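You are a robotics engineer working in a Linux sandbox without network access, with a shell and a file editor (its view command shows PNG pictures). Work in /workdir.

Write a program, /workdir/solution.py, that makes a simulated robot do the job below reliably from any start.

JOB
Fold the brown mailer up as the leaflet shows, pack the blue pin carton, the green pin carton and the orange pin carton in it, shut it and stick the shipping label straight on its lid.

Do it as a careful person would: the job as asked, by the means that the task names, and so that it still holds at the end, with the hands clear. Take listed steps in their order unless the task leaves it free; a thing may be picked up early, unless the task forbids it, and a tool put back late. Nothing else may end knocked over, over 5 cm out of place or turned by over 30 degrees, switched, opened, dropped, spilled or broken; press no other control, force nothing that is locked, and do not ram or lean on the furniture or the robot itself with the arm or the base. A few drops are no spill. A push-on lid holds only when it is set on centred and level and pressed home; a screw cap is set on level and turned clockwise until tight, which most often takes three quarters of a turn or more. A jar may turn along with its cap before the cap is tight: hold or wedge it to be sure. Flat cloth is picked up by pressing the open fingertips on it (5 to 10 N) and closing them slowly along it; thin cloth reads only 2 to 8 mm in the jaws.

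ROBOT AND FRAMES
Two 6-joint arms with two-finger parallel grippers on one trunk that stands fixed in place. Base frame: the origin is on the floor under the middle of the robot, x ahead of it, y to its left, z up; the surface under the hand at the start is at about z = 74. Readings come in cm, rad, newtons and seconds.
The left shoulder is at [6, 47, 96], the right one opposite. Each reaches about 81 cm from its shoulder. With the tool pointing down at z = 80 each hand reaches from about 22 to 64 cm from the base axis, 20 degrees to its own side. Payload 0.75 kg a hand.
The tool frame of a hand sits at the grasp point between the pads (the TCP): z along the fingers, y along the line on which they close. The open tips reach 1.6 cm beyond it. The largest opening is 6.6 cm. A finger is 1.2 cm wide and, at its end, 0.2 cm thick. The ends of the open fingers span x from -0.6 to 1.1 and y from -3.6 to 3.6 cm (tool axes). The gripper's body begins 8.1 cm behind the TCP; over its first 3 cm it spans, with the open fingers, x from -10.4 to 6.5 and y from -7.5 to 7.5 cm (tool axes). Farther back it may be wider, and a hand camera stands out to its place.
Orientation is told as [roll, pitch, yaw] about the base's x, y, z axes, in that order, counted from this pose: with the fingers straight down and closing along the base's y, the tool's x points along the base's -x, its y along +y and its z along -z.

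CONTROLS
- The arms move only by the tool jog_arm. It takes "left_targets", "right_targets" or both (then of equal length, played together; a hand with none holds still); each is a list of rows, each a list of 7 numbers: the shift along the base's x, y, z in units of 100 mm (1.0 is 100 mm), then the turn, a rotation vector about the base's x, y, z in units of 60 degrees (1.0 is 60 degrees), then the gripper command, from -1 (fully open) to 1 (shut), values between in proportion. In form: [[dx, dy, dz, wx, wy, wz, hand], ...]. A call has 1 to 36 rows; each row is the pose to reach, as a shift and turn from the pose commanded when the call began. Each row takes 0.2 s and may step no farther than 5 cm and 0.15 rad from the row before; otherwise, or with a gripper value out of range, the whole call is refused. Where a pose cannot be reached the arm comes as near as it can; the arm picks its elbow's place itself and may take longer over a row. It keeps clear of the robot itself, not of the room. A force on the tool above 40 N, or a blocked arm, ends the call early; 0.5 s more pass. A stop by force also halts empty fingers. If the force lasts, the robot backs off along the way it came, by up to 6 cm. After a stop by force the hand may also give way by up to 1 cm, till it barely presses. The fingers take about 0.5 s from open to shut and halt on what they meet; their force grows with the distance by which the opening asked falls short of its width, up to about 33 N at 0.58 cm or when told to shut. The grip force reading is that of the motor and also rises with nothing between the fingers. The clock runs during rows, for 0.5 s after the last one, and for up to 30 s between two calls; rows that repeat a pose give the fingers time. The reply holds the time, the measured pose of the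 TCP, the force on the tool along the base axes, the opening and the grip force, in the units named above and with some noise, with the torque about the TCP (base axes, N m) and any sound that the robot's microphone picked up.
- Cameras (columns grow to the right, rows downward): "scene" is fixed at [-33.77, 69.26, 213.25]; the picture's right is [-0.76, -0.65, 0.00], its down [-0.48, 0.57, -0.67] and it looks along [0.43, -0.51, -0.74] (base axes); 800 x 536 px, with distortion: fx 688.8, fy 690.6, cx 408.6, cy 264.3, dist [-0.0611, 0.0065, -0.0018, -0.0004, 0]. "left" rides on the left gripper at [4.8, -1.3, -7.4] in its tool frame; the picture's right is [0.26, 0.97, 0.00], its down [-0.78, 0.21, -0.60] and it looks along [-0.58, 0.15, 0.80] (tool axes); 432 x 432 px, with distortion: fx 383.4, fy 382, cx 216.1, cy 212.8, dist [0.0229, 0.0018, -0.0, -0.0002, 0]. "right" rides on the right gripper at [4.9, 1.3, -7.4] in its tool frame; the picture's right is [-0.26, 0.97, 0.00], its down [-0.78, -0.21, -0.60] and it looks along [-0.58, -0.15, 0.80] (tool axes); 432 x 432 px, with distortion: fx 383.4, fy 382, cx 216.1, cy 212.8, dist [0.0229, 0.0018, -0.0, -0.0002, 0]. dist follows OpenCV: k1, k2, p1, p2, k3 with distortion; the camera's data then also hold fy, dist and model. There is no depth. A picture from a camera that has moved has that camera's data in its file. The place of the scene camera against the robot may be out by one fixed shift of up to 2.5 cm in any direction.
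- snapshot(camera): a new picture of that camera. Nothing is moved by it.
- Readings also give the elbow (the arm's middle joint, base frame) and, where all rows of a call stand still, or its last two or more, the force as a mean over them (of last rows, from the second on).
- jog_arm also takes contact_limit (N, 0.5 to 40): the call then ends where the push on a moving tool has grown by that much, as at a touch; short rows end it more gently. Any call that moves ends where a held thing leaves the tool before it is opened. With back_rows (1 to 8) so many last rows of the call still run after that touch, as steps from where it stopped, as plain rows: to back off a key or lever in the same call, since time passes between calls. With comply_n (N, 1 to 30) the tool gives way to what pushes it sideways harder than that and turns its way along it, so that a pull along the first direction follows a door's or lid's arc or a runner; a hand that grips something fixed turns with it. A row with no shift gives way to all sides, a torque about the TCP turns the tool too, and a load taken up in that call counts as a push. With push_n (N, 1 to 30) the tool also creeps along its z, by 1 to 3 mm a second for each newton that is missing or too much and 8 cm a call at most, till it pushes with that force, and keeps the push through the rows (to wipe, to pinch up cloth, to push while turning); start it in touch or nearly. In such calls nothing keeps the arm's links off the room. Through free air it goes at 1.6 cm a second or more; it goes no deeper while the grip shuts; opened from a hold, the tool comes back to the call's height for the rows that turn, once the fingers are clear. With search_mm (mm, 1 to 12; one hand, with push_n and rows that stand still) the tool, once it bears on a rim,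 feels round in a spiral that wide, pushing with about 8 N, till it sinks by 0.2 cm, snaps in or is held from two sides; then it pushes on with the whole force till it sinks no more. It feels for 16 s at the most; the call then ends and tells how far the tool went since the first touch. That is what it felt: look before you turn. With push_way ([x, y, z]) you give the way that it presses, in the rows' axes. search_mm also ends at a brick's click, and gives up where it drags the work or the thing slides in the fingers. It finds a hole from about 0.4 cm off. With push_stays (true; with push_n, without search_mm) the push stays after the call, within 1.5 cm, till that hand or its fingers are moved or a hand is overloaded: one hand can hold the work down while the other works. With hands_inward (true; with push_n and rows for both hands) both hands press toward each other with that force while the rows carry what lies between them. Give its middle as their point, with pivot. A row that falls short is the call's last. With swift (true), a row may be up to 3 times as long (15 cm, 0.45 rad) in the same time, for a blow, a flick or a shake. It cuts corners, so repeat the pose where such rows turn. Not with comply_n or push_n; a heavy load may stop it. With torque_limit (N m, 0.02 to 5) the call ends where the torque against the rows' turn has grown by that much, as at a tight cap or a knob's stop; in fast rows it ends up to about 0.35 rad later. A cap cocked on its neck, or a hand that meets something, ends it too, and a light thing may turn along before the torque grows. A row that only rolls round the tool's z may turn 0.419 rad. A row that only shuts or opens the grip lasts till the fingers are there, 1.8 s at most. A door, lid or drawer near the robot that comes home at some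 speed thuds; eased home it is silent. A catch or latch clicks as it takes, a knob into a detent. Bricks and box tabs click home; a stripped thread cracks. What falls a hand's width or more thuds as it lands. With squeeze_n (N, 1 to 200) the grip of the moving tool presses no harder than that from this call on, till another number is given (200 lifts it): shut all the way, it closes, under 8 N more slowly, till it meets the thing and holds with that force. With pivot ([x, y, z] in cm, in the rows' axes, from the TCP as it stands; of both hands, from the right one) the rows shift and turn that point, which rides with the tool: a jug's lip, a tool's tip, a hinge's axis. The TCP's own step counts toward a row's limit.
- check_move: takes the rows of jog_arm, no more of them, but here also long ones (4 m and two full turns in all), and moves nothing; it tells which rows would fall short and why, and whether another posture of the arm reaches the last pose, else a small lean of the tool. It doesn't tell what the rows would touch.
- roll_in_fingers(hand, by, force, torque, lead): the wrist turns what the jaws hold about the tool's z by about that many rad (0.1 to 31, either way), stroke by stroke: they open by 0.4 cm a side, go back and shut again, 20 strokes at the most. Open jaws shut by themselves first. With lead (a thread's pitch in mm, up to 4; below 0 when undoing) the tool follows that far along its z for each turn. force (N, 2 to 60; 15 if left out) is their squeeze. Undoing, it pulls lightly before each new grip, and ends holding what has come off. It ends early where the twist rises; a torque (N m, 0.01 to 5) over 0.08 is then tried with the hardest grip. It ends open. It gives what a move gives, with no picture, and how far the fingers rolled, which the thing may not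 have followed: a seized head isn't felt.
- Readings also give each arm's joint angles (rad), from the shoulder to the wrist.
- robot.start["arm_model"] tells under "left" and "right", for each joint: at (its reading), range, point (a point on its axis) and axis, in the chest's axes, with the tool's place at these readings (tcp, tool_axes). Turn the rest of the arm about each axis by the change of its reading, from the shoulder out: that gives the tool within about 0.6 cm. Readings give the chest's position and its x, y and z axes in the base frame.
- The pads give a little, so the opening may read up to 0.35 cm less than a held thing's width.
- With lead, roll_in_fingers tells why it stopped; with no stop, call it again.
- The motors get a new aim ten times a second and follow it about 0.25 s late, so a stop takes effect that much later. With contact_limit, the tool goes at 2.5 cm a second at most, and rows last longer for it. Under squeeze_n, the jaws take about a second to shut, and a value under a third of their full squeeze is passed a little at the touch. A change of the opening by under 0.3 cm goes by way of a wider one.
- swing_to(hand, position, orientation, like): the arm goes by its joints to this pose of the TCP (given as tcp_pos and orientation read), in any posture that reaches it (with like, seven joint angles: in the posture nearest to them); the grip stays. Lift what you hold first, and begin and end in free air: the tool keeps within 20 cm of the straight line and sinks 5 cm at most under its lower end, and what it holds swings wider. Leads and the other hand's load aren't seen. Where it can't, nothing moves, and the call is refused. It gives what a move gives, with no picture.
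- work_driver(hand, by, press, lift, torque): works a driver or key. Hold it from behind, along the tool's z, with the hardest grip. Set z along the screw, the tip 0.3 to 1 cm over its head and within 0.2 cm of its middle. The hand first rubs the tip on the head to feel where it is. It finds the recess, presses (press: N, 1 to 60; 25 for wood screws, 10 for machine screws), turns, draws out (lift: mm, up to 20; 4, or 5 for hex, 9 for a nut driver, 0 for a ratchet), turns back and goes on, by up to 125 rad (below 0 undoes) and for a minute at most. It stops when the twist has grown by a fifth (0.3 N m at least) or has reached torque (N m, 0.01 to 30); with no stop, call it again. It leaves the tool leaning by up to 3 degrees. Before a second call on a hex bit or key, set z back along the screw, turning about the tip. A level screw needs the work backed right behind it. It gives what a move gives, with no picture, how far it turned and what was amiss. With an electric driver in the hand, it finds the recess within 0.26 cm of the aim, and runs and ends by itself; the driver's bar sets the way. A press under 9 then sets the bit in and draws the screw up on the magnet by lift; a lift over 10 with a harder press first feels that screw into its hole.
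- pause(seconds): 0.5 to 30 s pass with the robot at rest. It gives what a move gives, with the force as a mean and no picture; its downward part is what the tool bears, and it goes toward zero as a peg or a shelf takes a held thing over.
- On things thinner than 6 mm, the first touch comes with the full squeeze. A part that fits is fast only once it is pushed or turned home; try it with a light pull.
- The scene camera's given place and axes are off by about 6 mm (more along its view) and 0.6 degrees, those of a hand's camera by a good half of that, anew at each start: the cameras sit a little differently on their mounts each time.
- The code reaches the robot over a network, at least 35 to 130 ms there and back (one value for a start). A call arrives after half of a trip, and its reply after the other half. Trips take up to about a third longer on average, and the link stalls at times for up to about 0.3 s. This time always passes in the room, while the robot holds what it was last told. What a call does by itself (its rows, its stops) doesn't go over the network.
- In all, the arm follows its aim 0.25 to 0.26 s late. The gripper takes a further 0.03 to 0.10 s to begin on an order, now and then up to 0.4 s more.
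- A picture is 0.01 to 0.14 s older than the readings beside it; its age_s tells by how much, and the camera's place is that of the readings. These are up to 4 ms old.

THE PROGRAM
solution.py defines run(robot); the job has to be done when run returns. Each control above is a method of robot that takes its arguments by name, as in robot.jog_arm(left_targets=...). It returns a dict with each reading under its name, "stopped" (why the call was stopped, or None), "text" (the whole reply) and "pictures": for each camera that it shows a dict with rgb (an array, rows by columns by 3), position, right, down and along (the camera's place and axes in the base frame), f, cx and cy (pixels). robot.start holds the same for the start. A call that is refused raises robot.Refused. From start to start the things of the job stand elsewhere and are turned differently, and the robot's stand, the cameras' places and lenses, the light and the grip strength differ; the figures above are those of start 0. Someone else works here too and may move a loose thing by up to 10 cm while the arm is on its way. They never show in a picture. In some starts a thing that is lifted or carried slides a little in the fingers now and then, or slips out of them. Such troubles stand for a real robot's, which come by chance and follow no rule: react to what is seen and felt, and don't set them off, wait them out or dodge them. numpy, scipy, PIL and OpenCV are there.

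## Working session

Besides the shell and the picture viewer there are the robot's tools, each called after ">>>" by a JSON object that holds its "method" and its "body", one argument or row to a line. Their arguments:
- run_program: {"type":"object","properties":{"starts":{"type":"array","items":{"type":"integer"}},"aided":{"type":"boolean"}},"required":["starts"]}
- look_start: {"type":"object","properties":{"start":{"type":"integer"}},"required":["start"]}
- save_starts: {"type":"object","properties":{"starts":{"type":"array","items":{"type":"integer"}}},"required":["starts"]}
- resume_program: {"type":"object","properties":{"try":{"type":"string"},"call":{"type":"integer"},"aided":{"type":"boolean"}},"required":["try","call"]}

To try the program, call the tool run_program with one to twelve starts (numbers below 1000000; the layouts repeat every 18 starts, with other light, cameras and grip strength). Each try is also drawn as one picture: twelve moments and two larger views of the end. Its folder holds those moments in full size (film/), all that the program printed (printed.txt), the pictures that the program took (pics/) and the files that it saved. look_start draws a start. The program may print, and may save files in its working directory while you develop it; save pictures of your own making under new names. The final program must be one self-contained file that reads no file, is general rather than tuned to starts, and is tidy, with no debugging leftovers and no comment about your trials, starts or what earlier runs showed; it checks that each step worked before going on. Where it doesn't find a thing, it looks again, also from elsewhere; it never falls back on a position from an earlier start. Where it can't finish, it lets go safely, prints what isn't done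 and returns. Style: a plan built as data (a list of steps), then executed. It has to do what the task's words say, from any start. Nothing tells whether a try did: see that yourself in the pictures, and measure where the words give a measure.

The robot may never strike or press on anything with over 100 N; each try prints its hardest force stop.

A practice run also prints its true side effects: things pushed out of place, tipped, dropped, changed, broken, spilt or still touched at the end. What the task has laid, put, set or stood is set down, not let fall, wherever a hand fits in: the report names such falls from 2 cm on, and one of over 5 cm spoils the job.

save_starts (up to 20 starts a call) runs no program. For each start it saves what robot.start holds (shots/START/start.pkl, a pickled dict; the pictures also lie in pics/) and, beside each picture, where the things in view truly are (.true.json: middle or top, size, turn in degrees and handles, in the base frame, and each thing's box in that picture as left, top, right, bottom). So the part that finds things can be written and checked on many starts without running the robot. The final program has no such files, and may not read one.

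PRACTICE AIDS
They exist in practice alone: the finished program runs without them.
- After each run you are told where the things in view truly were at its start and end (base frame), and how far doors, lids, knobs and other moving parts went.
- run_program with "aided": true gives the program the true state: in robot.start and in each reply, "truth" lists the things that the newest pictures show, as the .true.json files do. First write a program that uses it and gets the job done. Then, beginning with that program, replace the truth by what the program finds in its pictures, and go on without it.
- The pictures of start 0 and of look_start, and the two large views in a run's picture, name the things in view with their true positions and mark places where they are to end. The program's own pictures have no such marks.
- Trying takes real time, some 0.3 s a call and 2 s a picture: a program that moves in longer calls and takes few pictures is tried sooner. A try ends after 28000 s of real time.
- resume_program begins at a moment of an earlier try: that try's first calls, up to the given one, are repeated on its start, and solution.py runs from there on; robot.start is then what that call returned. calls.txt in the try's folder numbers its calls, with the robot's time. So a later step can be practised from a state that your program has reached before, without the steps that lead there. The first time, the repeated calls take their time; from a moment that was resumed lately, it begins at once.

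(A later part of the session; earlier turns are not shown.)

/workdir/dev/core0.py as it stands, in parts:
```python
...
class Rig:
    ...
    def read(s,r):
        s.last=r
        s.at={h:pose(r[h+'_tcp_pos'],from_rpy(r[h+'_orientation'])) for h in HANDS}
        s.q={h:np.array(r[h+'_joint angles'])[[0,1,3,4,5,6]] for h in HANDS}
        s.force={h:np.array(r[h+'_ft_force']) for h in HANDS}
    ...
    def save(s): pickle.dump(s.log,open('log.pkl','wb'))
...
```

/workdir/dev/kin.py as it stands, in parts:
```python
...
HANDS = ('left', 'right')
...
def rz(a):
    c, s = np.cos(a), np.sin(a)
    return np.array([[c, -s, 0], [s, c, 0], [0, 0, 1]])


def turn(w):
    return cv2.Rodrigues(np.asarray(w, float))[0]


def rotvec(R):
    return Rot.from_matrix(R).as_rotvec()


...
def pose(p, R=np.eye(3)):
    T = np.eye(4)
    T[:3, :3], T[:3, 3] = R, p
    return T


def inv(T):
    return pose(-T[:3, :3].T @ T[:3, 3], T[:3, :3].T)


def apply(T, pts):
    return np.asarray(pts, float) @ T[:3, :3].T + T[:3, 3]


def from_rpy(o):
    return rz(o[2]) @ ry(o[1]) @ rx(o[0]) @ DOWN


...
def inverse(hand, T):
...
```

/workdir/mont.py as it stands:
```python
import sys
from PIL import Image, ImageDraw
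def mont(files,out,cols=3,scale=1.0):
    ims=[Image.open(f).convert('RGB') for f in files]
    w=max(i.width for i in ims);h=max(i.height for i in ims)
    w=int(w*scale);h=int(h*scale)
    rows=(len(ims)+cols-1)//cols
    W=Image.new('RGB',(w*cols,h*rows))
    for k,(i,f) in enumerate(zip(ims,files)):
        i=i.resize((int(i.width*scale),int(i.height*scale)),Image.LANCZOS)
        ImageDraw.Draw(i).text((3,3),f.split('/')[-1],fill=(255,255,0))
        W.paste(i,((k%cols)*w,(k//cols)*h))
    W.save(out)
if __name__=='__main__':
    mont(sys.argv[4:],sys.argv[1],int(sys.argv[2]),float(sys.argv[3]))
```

```bash
cd /workdir; grep -v '^\[' runs/003_start7/printed.txt | sed -n 4,64p | cut -c8-130; ls runs/003_start7/pics/*.png | tr '\n' ' ' | sed 's/runs.003_start7.pics.//g'; python3 mont.py pics/a.png 4 1.0 $(ls runs/003_start7/pics/*.png | sed -n 4,14p)
```

```text
t 35.7 cmd [ 30.2  -5.  100. ] err [-0.19  0.17 -0.48] rot [-0.4   0.11 -0.06] F [ 0.3  1.4 -1.2] w 6.57 0.0
t 36.5 cmd [ 30.4  -5.  100. ] err [-0.43  0.06 -0.46] rot [-0.69  0.23  0.  ] F [-1.3 -2.7 -1. ] w 6.57 0.1
t 37.3 cmd [ 30.6  -5.  100. ] err [-0.43 -0.01 -0.31] rot [-0.57  0.11  0.  ] F [-2.8 -2.8 -1.6] w 6.57 0.0
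t 38.1 cmd [ 30.8  -5.  100. ] err [-0.26 -0.08 -0.13] rot [-0.4   0.   -0.11] F [-1.8 -3.8 -2. ] w 6.57 0.0
t 39.0 cmd [ 31.  -5. 100.] err [-0.32 -0.01  0.18] rot [-0.11 -0.11 -0.  ] F [-2.9 -5.3 -2.1] w 6.57 0.1
t 39.8 cmd [ 31.2  -5.  100. ] err [-0.23  0.08  0.08] rot [-0.11 -0.11 -0.11] F [-3.9 -5.2 -1.5] w 6.57 0.1
t 40.6 cmd [ 31.4  -5.  100. ] err [-0.28  0.06  0.02] rot [-0.11 -0.11 -0.11] F [-3.1 -5.  -1.7] w 6.57 0.1
t 41.5 cmd [ 31.6  -5.  100. ] err [-0.3   0.04  0.05] rot [-0.11 -0.11 -0.11] F [-3.1 -5.2 -1.6] w 6.57 0.1
t 42.3 cmd [ 31.8  -5.  100. ] err [-0.31  0.   -0.01] rot [-0.23 -0.11 -0.  ] F [-3.9 -5.4 -1.9] w 6.57 0.0
t 43.1 cmd [ 32.  -5. 100.] err [-0.35  0.03  0.04] rot [-0.11 -0.11 -0.  ] F [-3.6 -4.3 -1.6] w 6.57 0.0
t 43.9 cmd [ 31.8  -5.  100. ] err [-0.14  0.02  0.04] rot [-0.11 -0.23 -0.  ] F [-1.  -0.1 -1.1] w 6.57 0.1
t 44.8 cmd [ 31.6  -5.  100. ] err [0.07 0.05 0.03] rot [ 0.   -0.23  0.  ] F [1.8 3.  2.2] w 6.57 0.0
t 45.6 cmd [ 31.4  -5.  100. ] err [0.27 0.05 0.02] rot [ 0.   -0.23  0.  ] F [1.7 3.4 1.8] w 6.57 0.0
t 46.4 cmd [ 31.2  -5.  100. ] err [ 0.24  0.03 -0.29] rot [-0.29 -0.11 -0.11] F [2.7 4.6 1. ] w 6.57 0.0
t 47.2 cmd [ 31.  -5. 100.] err [ 0.3   0.   -0.54] rot [-0.52  0.12 -0.11] F [3.8 5.7 1. ] w 6.57 0.1
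t 48.1 cmd [ 30.8  -5.  100. ] err [ 0.28  0.07 -0.63] rot [-0.63  0.12 -0.11] F [3.  4.4 1. ] w 6.57 0.2
t 48.9 cmd [ 30.6  -5.  100. ] err [ 0.37  0.06 -0.65] rot [-0.63  0.12 -0.11] F [3.8 5.7 1.2] w 6.57 0.1
t 49.7 cmd [ 30.4  -5.  100. ] err [ 0.39  0.08 -0.69] rot [-0.63  0.12 -0.11] F [3.9 6.5 1.4] w 6.57 0.1
t 50.5 cmd [ 30.2  -5.  100. ] err [ 0.38  0.1  -0.64] rot [-0.63  0.12 -0.11] F [3.  5.9 0.8] w 6.57 0.1
t 51.4 cmd [ 30.  -5. 100.] err [ 0.33  0.03 -0.69] rot [-0.69  0.11  0.  ] F [4.  6.3 2.1] w 6.57 0.1
t 52.2 cmd [30.  -5.  99.8] err [ 0.32  0.03 -0.59] rot [-0.69  0.11  0.  ] F [4.2 6.1 0.5] w 6.57 0.1
t 53.0 cmd [30.  -5.  99.6] err [ 0.29  0.   -0.59] rot [-0.69  0.11  0.  ] F [3.4 5.4 0.9] w 6.57 0.1
t 54.0 cmd [30.  -5.  99.4] err [ 0.24 -0.09 -0.67] rot [-0.69  0.11  0.  ] F [2.4 3.3 0.5] w 6.57 0.1
t 54.8 cmd [30.  -5.  99.2] err [ 0.25 -0.06 -0.51] rot [-0.57  0.11  0.  ] F [2.7 5.6 1.4] w 6.57 0.0
t 55.6 cmd [30. -5. 99.] err [ 0.26 -0.04 -0.44] rot [-0.52  0.   -0.  ] F [3.1 3.9 1. ] w 6.57 0.1
t 56.5 cmd [30.  -5.  98.8] err [ 0.27  0.   -0.24] rot [-0.4  0.  -0. ] F [2.6 3.1 1.3] w 6.57 0.1
t 57.3 cmd [30.  -5.  98.6] err [ 0.27 -0.02 -0.24] rot [-0.29 -0.11 -0.  ] F [2.2 3.4 0.7] w 6.57 0.1
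t 58.1 cmd [30.  -5.  98.4] err [ 0.25  0.01 -0.24] rot [-0.29 -0.11 -0.  ] F [2.5 4.1 2. ] w 6.57 0.1
t 59.0 cmd [30.  -5.  98.2] err [ 0.25 -0.02 -0.27] rot [-0.17 -0.11 -0.  ] F [2.5 5.3 1.8] w 6.57 0.1
t 59.8 cmd [30. -5. 98.] err [ 0.26 -0.03 -0.16] rot [-0.29 -0.11 -0.  ] F [2.3 4.1 1.7] w 6.57 0.1
t 60.6 cmd [30.  -5.  98.2] err [ 0.22 -0.07 -0.36] rot [-0.4  0.  -0. ] F [-0.2  0.3 -0.8] w 6.57 0.2
t 61.4 cmd [30.  -5.  98.4] err [ 0.14 -0.19 -0.57] rot [-0.69  0.11  0.  ] F [-0.3 -1.3 -1.5] w 6.57 0.0
t 62.2 cmd [30.  -5.  98.6] err [ 0.08 -0.27 -0.74] rot [-1.03  0.29  0.  ] F [-1.  -2.3 -1.3] w 6.57 0.2
t 63.1 cmd [30.  -5.  98.8] err [ 0.1  -0.27 -0.74] rot [-1.03  0.29  0.  ] F [-0.6 -2.2 -1.5] w 6.57 0.0
t 63.9 cmd [30. -5. 99.] err [ 0.12 -0.18 -0.66] rot [-0.92  0.17  0.  ] F [-0.6 -1.7 -2.4] w 6.57 0.1
t 64.7 cmd [30.  -5.  99.2] err [ 0.11 -0.21 -0.73] rot [-0.92  0.17 -0.11] F [-1.2 -2.5 -2. ] w 6.57 0.1
t 65.5 cmd [30.  -5.  99.4] err [ 0.07 -0.26 -0.89] rot [-1.03  0.29  0.  ] F [-1.6 -1.2 -2.6] w 6.57 0.1
t 66.4 cmd [30.  -5.  99.6] err [ 0.03 -0.28 -0.94] rot [-1.2  0.4  0. ] F [-0.2 -0.6 -2. ] w 6.57 0.0
t 67.2 cmd [30.  -5.  99.8] err [ 0.02 -0.27 -0.93] rot [-1.2  0.4  0. ] F [-0.2 -0.9 -2.1] w 6.57 0.1
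t 68.0 cmd [ 30.  -5. 100.] err [ 0.08 -0.2  -0.82] rot [-1.03  0.29  0.  ] F [-0.8 -2.3 -2.2] w 6.57 0.1
t 68.9 cmd [ 30.   -5.2 100. ] err [ 0.08  0.02 -0.66] rot [-0.8   0.17  0.  ] F [2.8 6.  0.3] w 6.57 0.1
t 69.7 cmd [ 30.   -5.4 100. ] err [ 0.04  0.16 -0.52] rot [-0.69  0.11  0.  ] F [2.8 5.9 1. ] w 6.57 0.0
t 70.5 cmd [ 30.   -5.6 100. ] err [-0.04  0.22 -0.56] rot [-0.69  0.11  0.  ] F [ 3.9  5.8 -0.1] w 6.57 0.1
t 71.4 cmd [ 30.   -5.8 100. ] err [-0.12  0.29 -0.51] rot [-0.57  0.11  0.  ] F [2.7 5.9 1. ] w 6.57 0.1
t 72.2 cmd [ 30.  -6. 100.] err [-0.1   0.29 -0.54] rot [-0.69  0.11  0.  ] F [2.8 5.5 1.5] w 6.57 0.0
t 73.0 cmd [ 30.   -6.2 100. ] err [-0.1   0.28 -0.52] rot [-0.57  0.11  0.  ] F [2.4 5.1 0.5] w 6.57 0.0
t 73.9 cmd [ 30.   -6.4 100. ] err [-0.09  0.23 -0.43] rot [-0.57  0.   -0.  ] F [ 1.6  5.6 -0.1] w 6.57 0.0
t 74.7 cmd [ 30.   -6.6 100. ] err [-0.1   0.3  -0.46] rot [-0.57  0.11  0.  ] F [3.5 5.6 1.2] w 6.57 0.1
t 75.5 cmd [ 30.   -6.8 100. ] err [-0.16  0.3  -0.51] rot [-0.57  0.11  0.  ] F [3.  6.4 0.6] w 6.57 0.0
t 76.4 cmd [ 30.  -7. 100.] err [-0.15  0.29 -0.52] rot [-0.57  0.12 -0.11] F [3.6 5.1 1.6] w 6.57 0.1
t 77.2 cmd [ 30.   -6.8 100. ] err [-0.13  0.07 -0.52] rot [-0.57  0.12 -0.11] F [ 0.5  1.1 -1. ] w 6.57 0.1
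t 78.0 cmd [ 30.   -6.6 100. ] err [-0.13 -0.13 -0.41] rot [-0.57  0.12 -0.11] F [-2.4 -1.8 -2.2] w 6.57 0.0
t 78.8 cmd [ 30.   -6.4 100. ] err [-0.1  -0.25 -0.22] rot [-0.4   0.   -0.11] F [-1.5 -3.6 -2.1] w 6.57 0.1
t 79.7 cmd [ 30.   -6.2 100. ] err [ 0.05 -0.23  0.11] rot [-0.11 -0.17 -0.11] F [-2.4 -4.6 -1.6] w 6.57 0.0
t 80.5 cmd [ 30.  -6. 100.] err [ 0.08 -0.38  0.08] rot [-0.11 -0.17 -0.11] F [-2.4 -4.9 -1.9] w 6.57 0.1
t 81.3 cmd [ 30.   -5.8 100. ] err [ 0.17 -0.34  0.02] rot [-0.11 -0.17 -0.11] F [-1.9 -5.4 -1.2] w 6.57 0.1
t 82.2 cmd [ 30.   -5.6 100. ] err [ 0.16 -0.32  0.11] rot [-0.11 -0.17 -0.11] F [-3.7 -5.4 -1.9] w 6.57 0.1
t 83.0 cmd [ 30.   -5.4 100. ] err [ 0.19 -0.36  0.08] rot [-0.23 -0.17 -0.11] F [-2.9 -5.3 -2.4] w 6.57 0.0
t 83.8 cmd [ 30.   -5.2 100. ] err [ 0.19 -0.36  0.13] rot [-0.23 -0.17 -0.11] F [-3.2 -5.2 -2.1] w 6.57 0.1
t 84.6 cmd [ 30.  -5. 100.] err [ 0.18 -0.33  0.07] rot [-0.11 -0.17 -0.11] F [-3.5 -5.5 -1.4] w 6.57 0.0
t 86.3 cmd [ 29.57  -8.59 109.27] err [ 0.11 -0.11  0.11] rot [ 0.01 -0.21 -0.98] F [-4.9 -3.5 -3.5] w 6.57 0.1
000_left.png 000_right.png 000_scene.png 005_left.png 007_left.png 008_right.png 012_left.png 015_left.png 016_right.png 019_left.png 022_left.png 024_left.png 026_left.png 027_right.png 101_right.png 104_right.png 106_right.png 108_right.png 111_right.png 113_right.png 116_right.png 118_right.png 122_left.png 124_left.png 127_left.png 129_left.png 131_left.png 134_left.png 136_left.png 139_left.png 141_scene.png 
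```

View /workdir/pics/a.png

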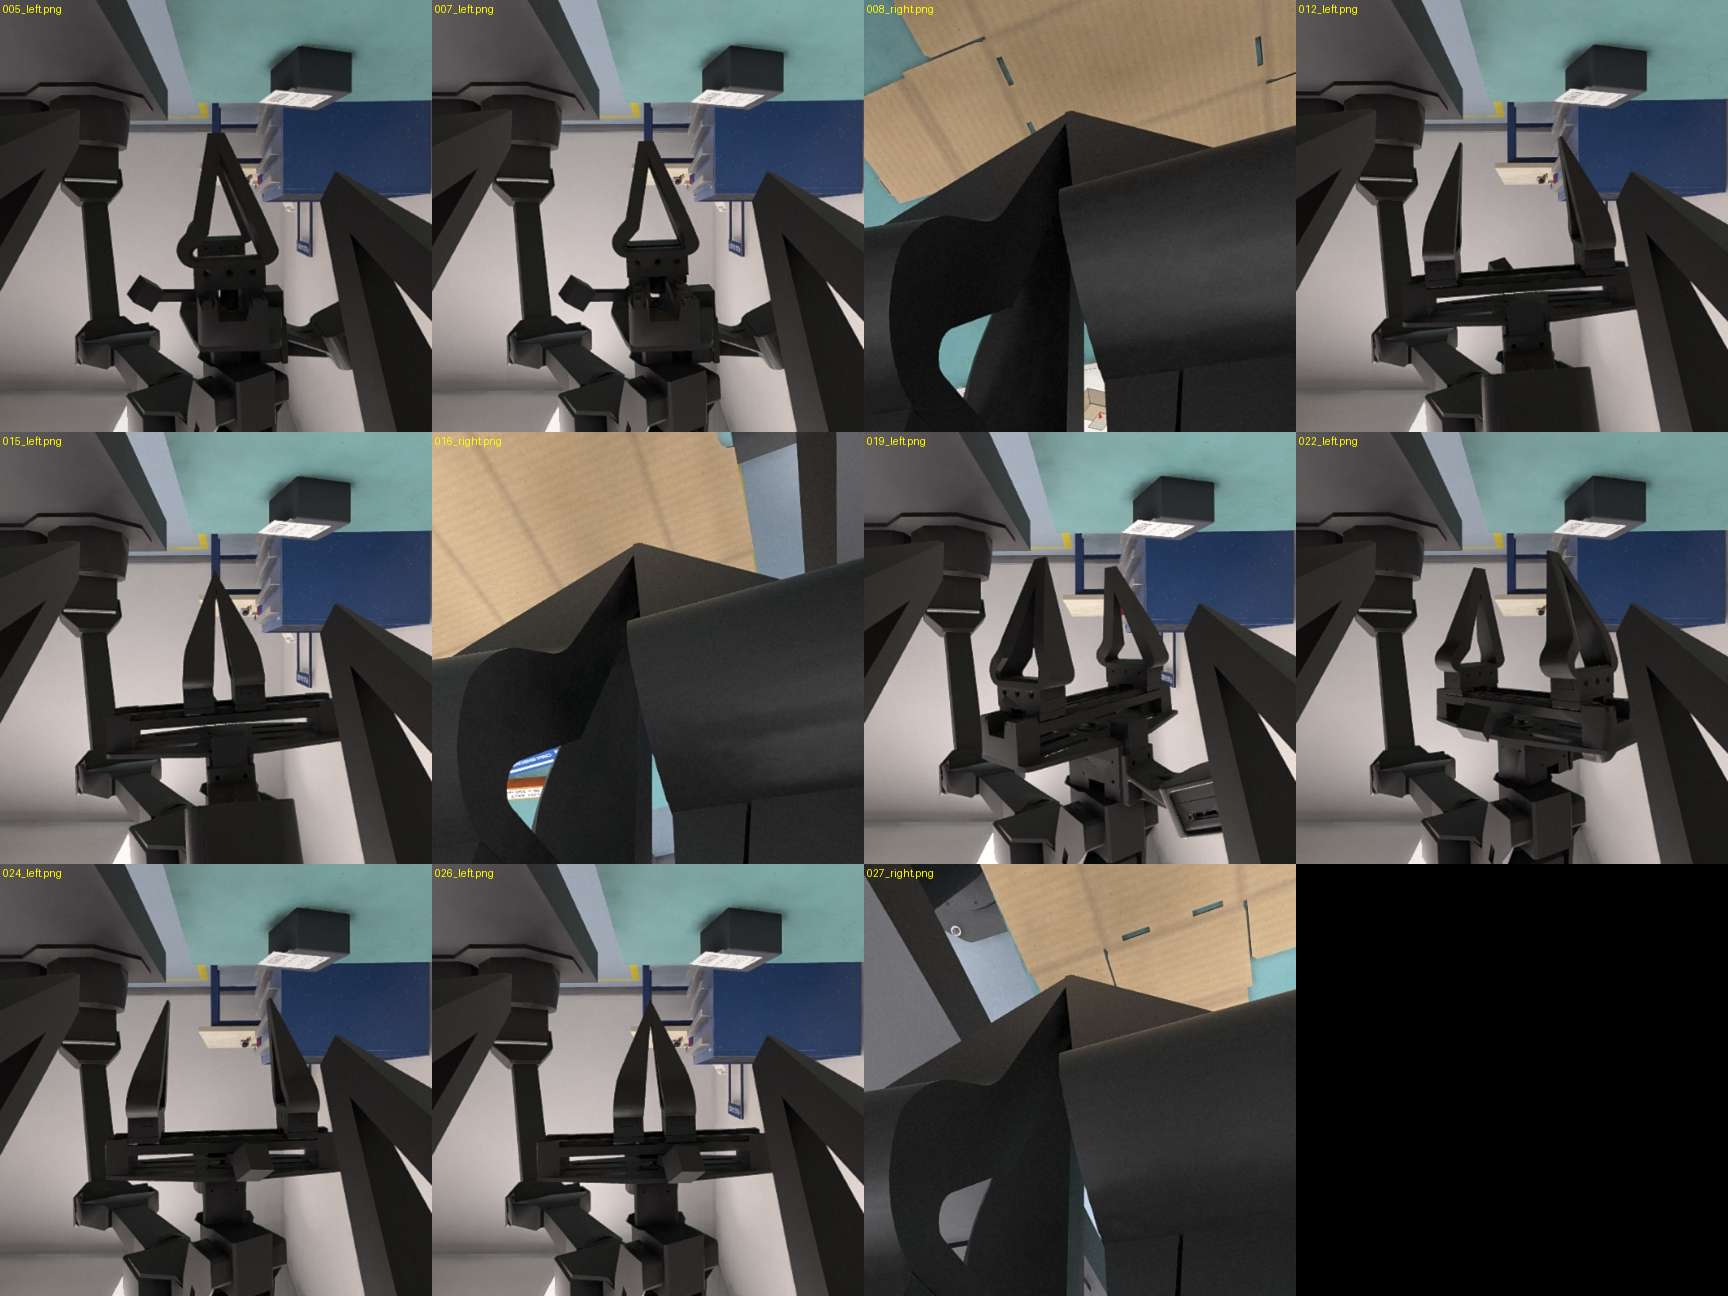

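```bash
cd /workdir; python3 mont.py pics/a.png 4 1.0 $(ls runs/003_start7/pics/*.png | sed -n 15,30p); python3 - <<'E'
import pickle,numpy as np,sys
sys.path.insert(0,'/workdir/dev')
from kin import *
np.set_printoptions(precision=1,suppress=True,linewidth=200)
log=pickle.load(open('/workdir/runs/003_start7/log.pkl','rb'))
prev={}
for k,c,r in log:
    if k=='jog':
        for h in HANDS:
            qc=inverse(h,c[h]); q=inverse(h,pose(r[h+'_tcp_pos'],from_rpy(r[h+'_orientation'])))
            if h in prev and np.abs(qc-prev[h]).max()>0.03: print(h[0],np.degrees(qc-prev[h]),np.degrees(qc-q))
            prev[h]=qc
E
```

```text
l [   3.1   -1.1   15.9   59.2  -36.2 -135.9] [ 0.1 -0.1  0.2  0.8 -1.9 -1.3]
r [  0.   0.   0.   0.   0. -90.] [ 0.3 -0.8  1.5 -1.2 -2.1  0. ]
r [ 0.  0.  0. -0.  0. 45.] [ 0.3 -0.8  0.6 -0.8 -0.2  0.7]
r [ 0.  0.  0. -0.  0. 90.] [-0.1 -0.6 -0.   1.  -0.5  0.2]
r [ 0.  0.  0.  0.  0. 45.] [-0.4 -0.8  1.3  1.6 -2.2 -0.2]
l [-23.7  -8.4  -6.1 -59.2  36.  115.3] [ 0.1  0.7 -0.6 -0.9  0.1  0.8]
r [  0.   0.   0.  -0.   0. -90.] [-0.3 -0.7  0.2  0.2  0.2 -0.4]
r [-12.    0.1 -14.2  25.4  22.4 -21.1] [ 0.2  0.4 -0.4  0.1  0.4 -0.6]
r [ -4.8   0.9  25.8  -4.2 -12.  -11.3] [ 0.3  0.8  1.  -0.3 -1.  -0.5]
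r [ -7.4  24.9 -46.    2.6  13.1  -2.4] [ 0.   0.9 -2.  -0.3  0.9 -0.1]
r [ 15.7 -22.9  45.4   4.8 -19.9   6.7] [ 0.2 -0.6  0.2 -0.1 -0.2 -0.3]
r [  5.7 -17.5  13.  -44.   -6.8 -76.3] [ 0.9 -1.9  2.6 -1.7 -2.5  1. ]
r [  0.5  10.1  12.5  -3.6 -19.2   8. ] [ 0.7  0.8  0.9 -1.9 -1.9  1.9]
r [ -2.5  12.2 -14.4  34.9   3.7  70.1] [-0.2  1.1 -0.4 -0.   0.1  0.2]
r [ -2.6   6.9 -31.8 -27.4  19.6 -39.6] [ 0.3 -0.6  1.2 -1.7 -1.3  0.7]
r [-38.5 -55.2  56.   11.5  -6.7  20.3] [ 0.2 -0.4  1.5 -0.5 -1.   0.5]
l [ 33.7  40.6 -60.8  25.4  28.4  24.7] [-0.3 -0.4  0.6  0.3 -0.1 -0.7]
l [ -4.8   0.9  25.9  -4.3 -12.  -11.3] [-0.3  0.2  1.  -0.2 -0.2 -1. ]
l [ -7.4  25.  -46.2   2.7  13.1  -2.3] [-0.2 -0.9  1.2 -0.4 -0.4 -0.7]
l [ 15.7 -23.   45.6   4.8 -20.    6.6] [-0.1 -0.5 -0.2  0.1  0.6 -0.4]
l [  5.8 -17.5  12.9 -44.   -6.7 -76.3] [ 0.9 -1.4  1.8 -1.5 -1.8  0.9]
l [  0.5  10.1  12.6  -3.6 -19.2   8. ] [ 1.1  0.7  1.1 -1.8 -1.4  2.6]
l [ -2.5  12.2 -14.2  34.9   3.6  70.1] [-0.2  0.6 -0.5  0.3  0.3  0. ]
l [ -2.5   7.  -32.  -27.4  19.6 -39.7] [-0.   0.4 -0.9 -1.3 -0.3  0.2]
l [-38.5 -55.2  56.2  11.5  -6.9  20.3] [-0.3  0.2  0.4 -0.2 -0.3  0.1]
```

View /workdir/pics/a.png

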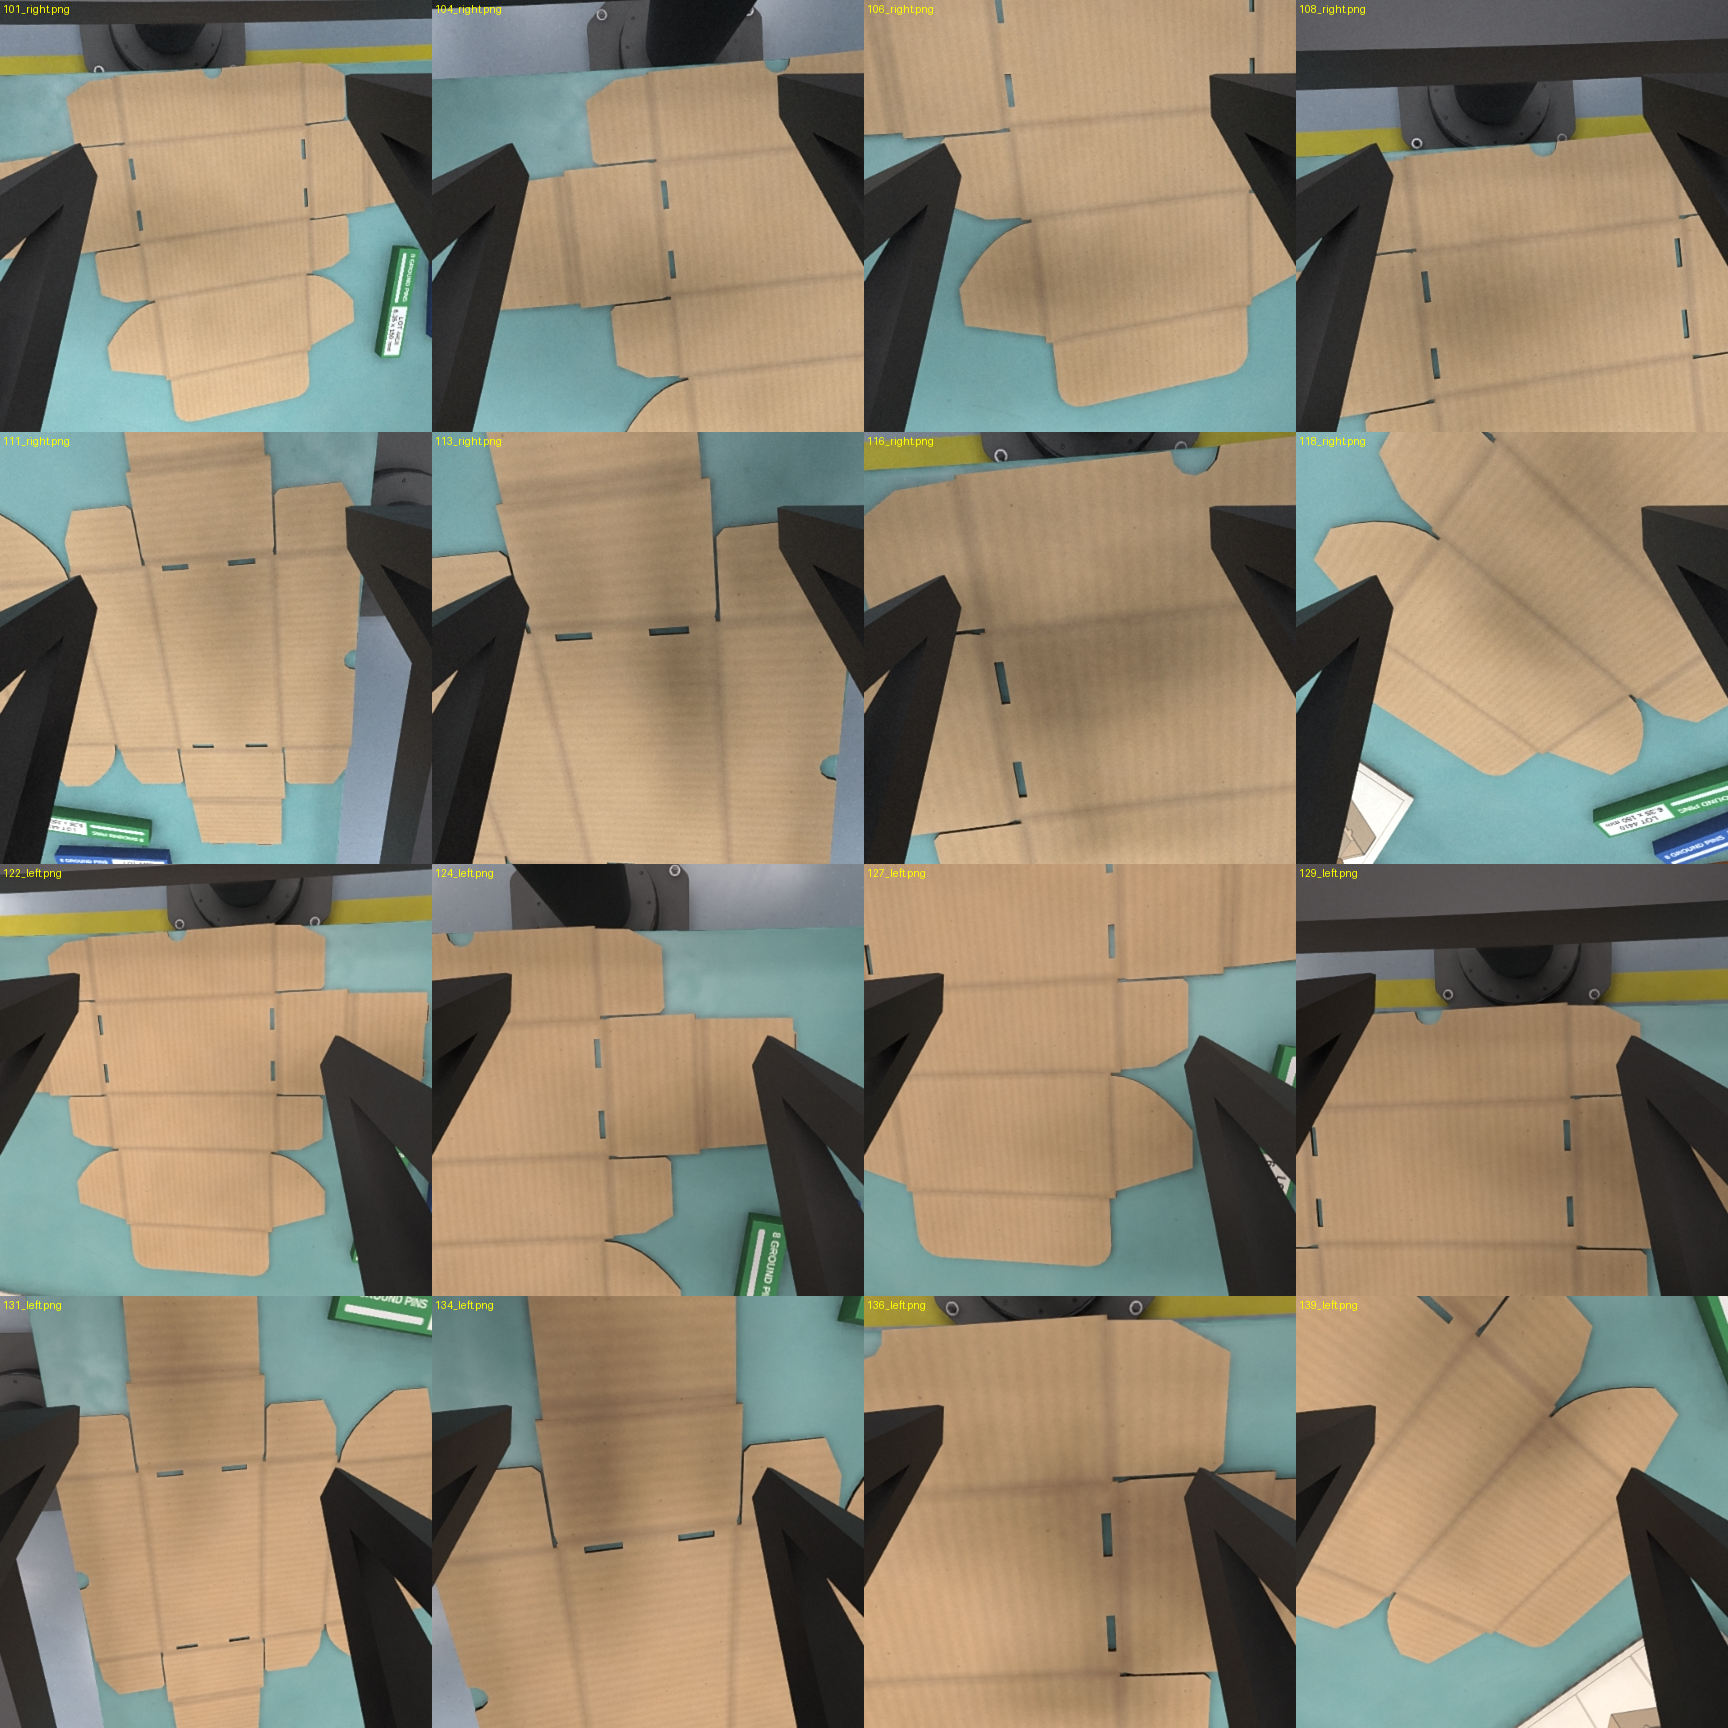

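```bash
cd /workdir/dev; cat > cam0.py <<'E'
from kin import *
import pickle
np.set_printoptions(precision=2,suppress=True,linewidth=200)
def campose(c): 
    return pose(c['position'],Rot.from_matrix(np.c_[c['right'],c['down'],c['along']]).as_matrix())
def proj(c,T,P):
    X=apply(inv(T),P); x=X[...,0]/X[...,2]; y=X[...,1]/X[...,2]
    k1,k2,p1,p2,k3=c['dist']; r=x*x+y*y; d=1+r*(k1+r*(k2+r*k3))
    return np.stack([c['f']*(x*d+2*p1*x*y+p2*(r+2*x*x))+c['cx'],c['fy']*(y*d+p1*(r+2*y*y)+2*p2*x*y)+c['cy']],-1)
def rectify(c,T,B,u0=-15,u1=33,v0=-29,v1=29,s=20,z=0.15):
    U,V=np.meshgrid(u1-np.arange(int((u1-u0)*s))/s,v1-np.arange(int((v1-v0)*s))/s,indexing='ij')
    P=apply(B,np.stack([U,V,U*0+z],-1)); m=proj(c,T,P).astype(np.float32)
    return cv2.remap(c['rgb'],m[...,0],m[...,1],cv2.INTER_CUBIC)
E
python3 - <<'E'
from cam0 import *
from scipy.optimize import least_squares
from PIL import Image
log=pickle.load(open('/workdir/runs/003_start7/log.pkl','rb'))
S=[r for k,c,r in log if k=='snap']
B=pose([34.5,-1,74.15],rz(np.radians(2.2)))
c=S[-9]['pictures']['left']
im=rectify(c,campose(c),B)
for u in range(-15,34,5): cv2.line(im,(0,(33-u)*20),(2000,(33-u)*20),(255,0,0),1)
for v in range(-25,26,5): cv2.line(im,((29-v)*20,0),((29-v)*20,2000),(255,0,0),1)
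Image.fromarray(im).save('../pics/a.png')
print([t for t in S[-9]['truth'] if 'lid' in t['name'] or 'tuck' in t['name'] or 'flap' in t['name']])
names=set()
for r in S:
    for t in r['truth']: names.add(t['name'])
print(names)
E
```

```text
[]
{'brown mailer left outer wall', 'brown mailer right lid wing', 'brown mailer left back ear', 'brown mailer', 'brown mailer right back ear', 'brown mailer left wall top', 'brown mailer right inner wall', 'brown mailer left lid wing', 'brown mailer inside', 'brown mailer right wall top', 'brown mailer tuck flap', 'green pin carton', 'brown mailer lid', 'blue pin carton', 'label feeder', 'orange pin carton', 'brown mailer right outer wall', 'brown mailer back wall', 'shipping label', 'brown mailer left front ear', 'brown mailer right front ear', 'brown mailer left inner wall', 'brown mailer front wall'}
```

View /workdir/pics/a.png

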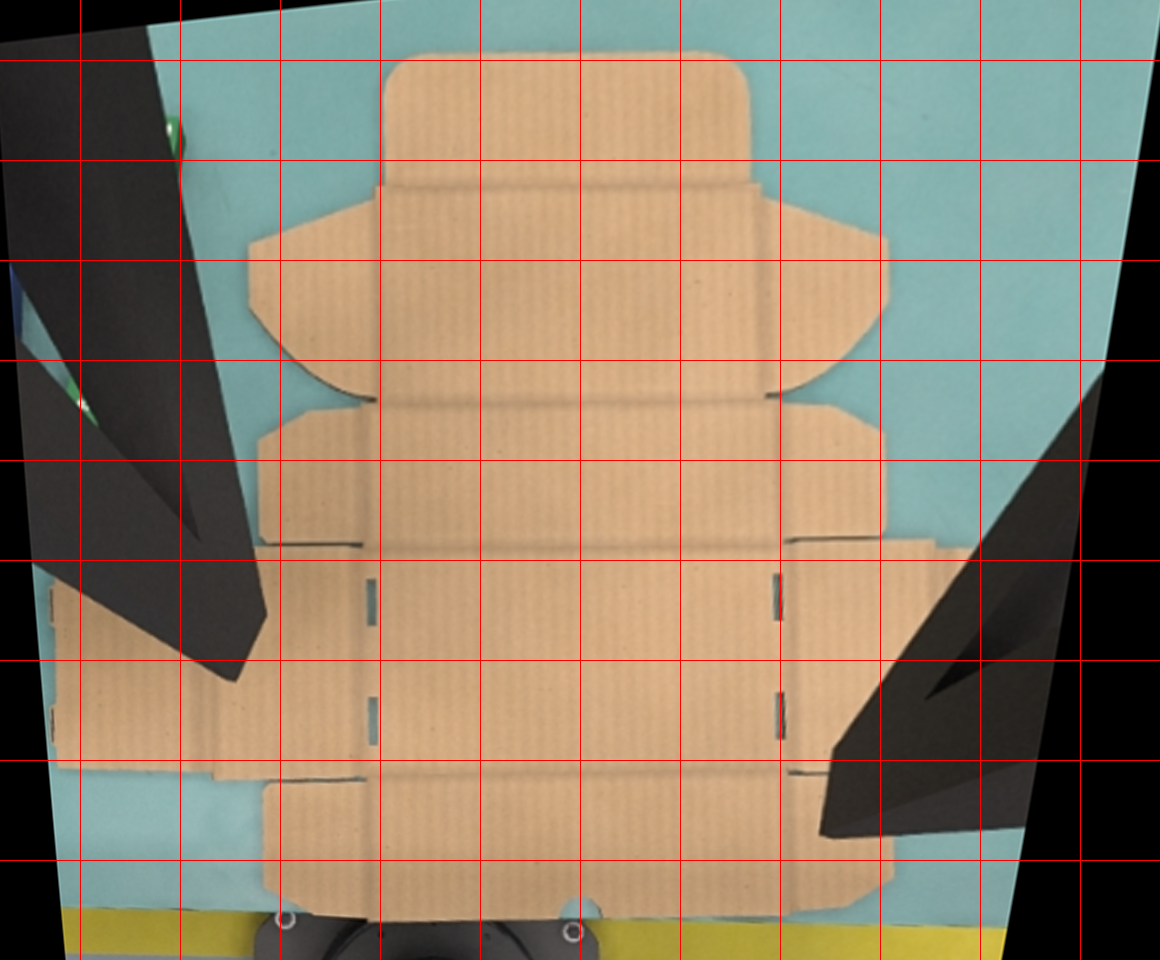

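```bash
cd /workdir/dev; cat > outline.py <<'E'
from cam0 import *
from scipy.optimize import least_squares
from scipy.ndimage import map_coordinates, gaussian_filter
from PIL import Image
half=[(-12.95,0),(-12.95,10.55),(-12.75,10.55),(-12.75,13.3),(-11.3,15.75),(-6.3,15.75),(-5.8,15.75),(-5.8,18.13),(-5.35,18.13),(-5.35,26.0),(5.35,26.0),(5.35,18.13),(5.8,18.13),(5.8,15.75),(11.3,15.75),(12.75,13.3),(12.75,10.55),(13.2,10.2),(13.8,11.9),(15.4,14.1),(17.9,16.05),(20.9,16.05),(23.1,9.7),(23.8,9.7),(23.8,9.2),(28.4,9.2),(29.8,8.6),(30.4,7.2),(30.4,0)]
poly=np.array(half+[(u,-v) for u,v in half[::-1][1:-1]])
def samples(poly,step=0.4):
    P=[];N=[]
    for a,b in zip(poly,np.roll(poly,-1,0)):
        L=np.linalg.norm(b-a)
        if L<1: continue
        d=(b-a)/L
        for t in np.arange(0.3,L-0.29,step): P.append(a+d*t);N.append([-d[1],d[0]])
    return np.array(P),np.array(N)
P,N=samples(poly)
for su in(1,-1):
  for sv in(1,-1):
    sl=np.array([(1.8,10.0),(4.15,10.0),(4.15,10.45),(1.8,10.45)])*[su,sv]
    if su*sv<0: sl=sl[::-1]
    p,n=samples(sl,0.2); P=np.r_[P,p]; N=np.r_[N,n]
P=np.c_[P,P[:,0]*0+0.15];N=np.c_[N,N[:,0]*0]
def fit(c,B):
    T0=campose(c); im=gaussian_filter(c['rgb'].astype(float),(0.7,0.7,0)); x=np.zeros(6)
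    TT=lambda x: pose(T0[:3,3]+x[:3],turn(x[3:]/57.3)@T0[:3,:3])
    W=apply(B,P);W2=apply(B,P+0.1*N)
    for rad in (25,15,8,4,3,2):
        a=proj(c,TT(x),W); n=proj(c,TT(x),W2)-a; t=proj(c,TT(x),apply(B,P+0.1*np.cross(N,[0,0,1])))-a
        m=np.c_[-t[:,1],t[:,0]]; m/=np.linalg.norm(m,axis=1)[:,None]; n=m*np.sign((m*n).sum(1))[:,None]
        ok=(a>3).all(1)&(a<[im.shape[1]-4,im.shape[0]-4]).all(1)
        s=np.arange(-rad-2,rad+2.01,0.25); Q=a[:,None]+s[None,:,None]*n[:,None]
        C=np.stack([map_coordinates(im[...,k],[Q[...,1],Q[...,0]],order=1,mode='nearest') for k in range(3)],-1)
        br=(C[...,0]-C[...,2])/(C.sum(-1)+30)
        G=(C[:,4:-12,0]-C[:,12:-4,0])*(br[:,:-16]>0.08)*(br[:,16:]<0.08)*(C[:,16:].sum(-1)>170)
        k=G.argmax(1); ok&=G.max(1)>10; tgt=Q[np.arange(len(k)),k+8]
        f=lambda x: np.r_[((proj(c,TT(x),W[ok])-tgt[ok])*n[ok]).sum(1),x[:3]/1.0,x[3:]/3]
        x=least_squares(f,x,loss='cauchy',f_scale=max(rad/5,0.5)).x
    return TT(x),x,np.median(np.abs(f(x))),ok.sum()
if __name__=='__main__':
    log=pickle.load(open('/workdir/runs/003_start7/log.pkl','rb'))
    S=[r for k,c,r in log if k=='snap'][-17:]
    B=pose([34.5,-1,74.15],rz(np.radians(2.3)))
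    acc=[]
    for r in S:
        h=list(r['pictures'])[0]; c=r['pictures'][h]; T,x,e,n=fit(c,B)
        if h!='scene':
            Tm=pose(r[h+'_tcp_pos'],from_rpy(r[h+'_orientation'])); Tt=T@inv(campose(c))@Tm
            print(h,x,round(e,2),n,'tcp',Tt[:3,3]-Tm[:3,3],'rot tool',np.degrees(rotvec(Tm[:3,:3].T@Tt[:3,:3])),np.degrees(inverse(h,Tt)-inverse(h,Tm)))
            im=rectify(c,T,B,s=30).astype(np.float32); im[im.sum(-1)<170]=np.nan; acc+=[im,np.roll(im[:,::-1],1,1)]
        else: print(x,e,n)
    M=np.nan_to_num(np.nanmedian(np.array(acc)[:,:,:900],0)).astype(np.uint8).copy()
    Image.fromarray(M).save('../pics/blank.png')
    for u in range(-15,34,1): cv2.line(M,(0,(33-u)*30),(2000,(33-u)*30),(255,0,0) if u%5==0 else (150,150,255),1)
    for v in range(0,29,1): cv2.line(M,((29-v)*30,0),((29-v)*30,2000),(255,0,0) if v%5==0 else (150,150,255),1)
    Image.fromarray(M).save('../pics/a.png')
    for r in S:
        for t in r['truth']:
            if 'tuck' in t['name']: print(t, apply(inv(B),t['pivot']),apply(inv(B),t['centre']))
E
python3 outline.py 2>&1 | cut -c1-250
```

```text
(no output)
```

View /workdir/pics/a.png

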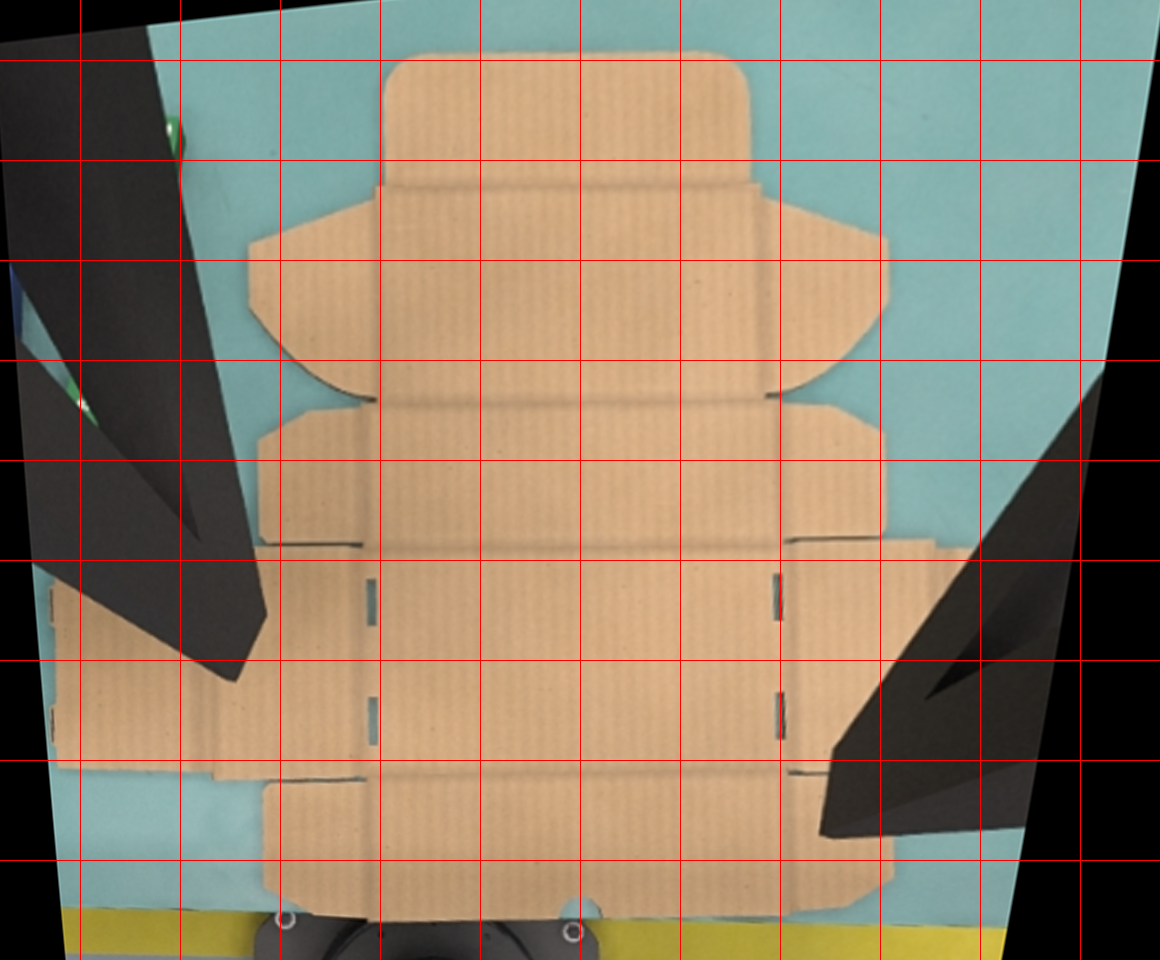

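```bash
cd /workdir/dev; python3 - <<'E'
s=open('outline.py').read()
s=s.replace("im=rectify(c,T,B,s=30).astype(np.float32); im[im.sum(-1)<170]=np.nan; acc+=[im,np.roll(im[:,::-1],1,1)]","im=rectify(c,T,B,s=30); acc+=[im[:,:900].copy(),np.roll(im[:,::-1],1,1)[:,:900].copy()]")
s=s.replace("M=np.nan_to_num(np.nanmedian(np.array(acc)[:,:,:900],0)).astype(np.uint8).copy()","""A=np.array(acc); M=np.zeros(A.shape[1:],np.uint8)
    for i in range(0,A.shape[1],40):
        a=A[:,i:i+40].astype(np.float32); a[a.sum(-1)<170]=np.nan; M[i:i+40]=np.nan_to_num(np.nanmedian(a,0))""")
open('outline.py','w').write(s)
E
python3 -u -W ignore outline.py 2>&1 | cut -c1-250; echo rc $?
```

```text
right [ 1.32 -0.28  0.27  2.28  2.07 -2.3 ] 0.26 374 tcp [1.06 0.   0.27] rot tool [-3.44  0.86  1.48] [-2.23  0.76 -0.9   3.21 -0.45  0.68]
right [ 0.36  0.54  0.01  1.2   0.21 -2.99] 0.3 170 tcp [0.34 0.68 0.01] rot tool [-2.52 -0.47  1.96] [-0.48  0.27 -0.35  1.82 -1.39  1.89]
right [ 0.98 -0.23  0.07  2.45  1.42 -2.35] 0.25 185 tcp [0.83 0.08 0.1 ] rot tool [-3.47  0.16  1.21] [-1.5   1.49 -2.33  3.22  0.01  1.42]
right [ 0.79 -0.    0.17  2.03  1.44 -3.33] 0.25 108 tcp [0.62 0.3  0.19] rot tool [-3.76  0.19  1.77] [-1.52 -0.21  0.68  2.81 -1.54  0.39]
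right [-0.35  0.5  -0.35  3.43  1.41 -2.86] 0.26 339 tcp [-0.38  0.94 -0.18] rot tool [-1.35 -3.47  2.84] [-0.44  0.1  -0.4   3.34 -1.35  2.21]
right [-0.4   0.76 -0.33  3.    1.47 -3.63] 0.25 111 tcp [-0.41  1.1  -0.2 ] rot tool [-1.85 -2.94  3.5 ] [-0.26  0.58 -1.24  3.52 -0.65  1.78]
right [ 1.56  0.69  0.67  1.06  3.42 -4.11] 0.24 76 tcp [1.06 0.67 0.52] rot tool [-3.08  2.66  3.62] [-2.21  1.76 -3.47  3.62  2.68  0.89]
right [ 0.62  0.31 -0.14  3.71  1.76 -2.54] 0.3 153 tcp [ 0.48  0.62 -0.12] rot tool [-3.73 -1.91  2.39] [-1.42  0.74 -1.57  3.77 -0.88  0.93]
left [ 0.01  0.36 -0.07 -0.63 -0.09 -0.75] 0.26 387 tcp [ 0.01  0.24 -0.06] rot tool [ 0.27 -0.05  0.94] [-0.28 -0.73  1.34  0.06 -0.64 -1.42]
left [-0.78 -0.11 -0.08 -0.18 -1.11 -0.83] 0.42 164 tcp [-0.61 -0.14 -0.06] rot tool [-0.54 -1.    0.82] [ 0.99 -1.09  1.53 -0.63 -1.37 -0.21]
left [-0.22  0.44 -0.31 -0.71 -0.16 -0.93] 0.26 187 tcp [-0.22  0.31 -0.29] rot tool [ 0.21 -0.06  1.16] [-0.18 -2.35  5.06 -0.32 -2.55 -2.47]
left [-0.47  0.48 -0.26 -1.55 -0.61 -0.65] 0.23 105 tcp [-0.39  0.24 -0.23] rot tool [ 0.76 -0.76  1.44] [ 0.09 -1.45  2.75  0.26 -2.23 -1.98]
left [ 0.09 -0.03  0.09 -0.29 -0.44 -0.87] 0.29 305 tcp [ 0.1  -0.09  0.12] rot tool [-0.71 -0.24  0.7 ] [ 0.1  -0.24  0.1  -0.31 -0.52 -0.62]
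left [-0.05 -0.28  0.13  0.21 -0.58 -1.09] 0.27 119 tcp [-0.02 -0.28  0.14] rot tool [-0.82  0.25  0.91] [ 0.58  0.03 -0.24 -0.72  0.03 -0.16]
left [-0.41  0.49 -0.11 -1.78 -0.5  -1.04] 0.24 76 tcp [-0.34  0.18 -0.08] rot tool [ 1.21 -0.84  1.53] [ 0.05 -1.32  2.48  0.73 -2.49 -2.05]
left [ 0.26  0.39 -0.19 -0.54  0.19 -1.1 ] 0.27 168 tcp [ 0.19  0.24 -0.18] rot tool [ 0.29 -0.55  1.07] [-0.44 -0.6   1.36  0.3  -1.33 -1.37]
[ 1.91 -0.37 -1.75 -0.27  0.51  0.16] 0.2532684977919164 382
{'name': 'brown mailer tuck flap', 'centre': [61.7, 0.0, 74.1], 'handles': [[64.2, 0.1, 74.1]], 'moves': 'turns', 'axis': [0.04, -1.0, 0.0], 'pivot': [58.4, -0.1, 74.1], 'now': -0.0, 'shut_open': [90.0, 0.0]} [23.92 -0.06 -0.05] [27.22 -0.09 -0.05]
{'name': 'brown mailer tuck flap', 'centre': [61.7, 0.0, 74.1], 'handles': [[64.2, 0.1, 74.1]], 'moves': 'turns', 'axis': [0.04, -1.0, 0.0], 'pivot': [58.4, -0.1, 74.1], 'now': -0.0, 'shut_open': [90.0, 0.0]} [23.92 -0.06 -0.05] [27.22 -0.09 -0.05]
rc 0
```

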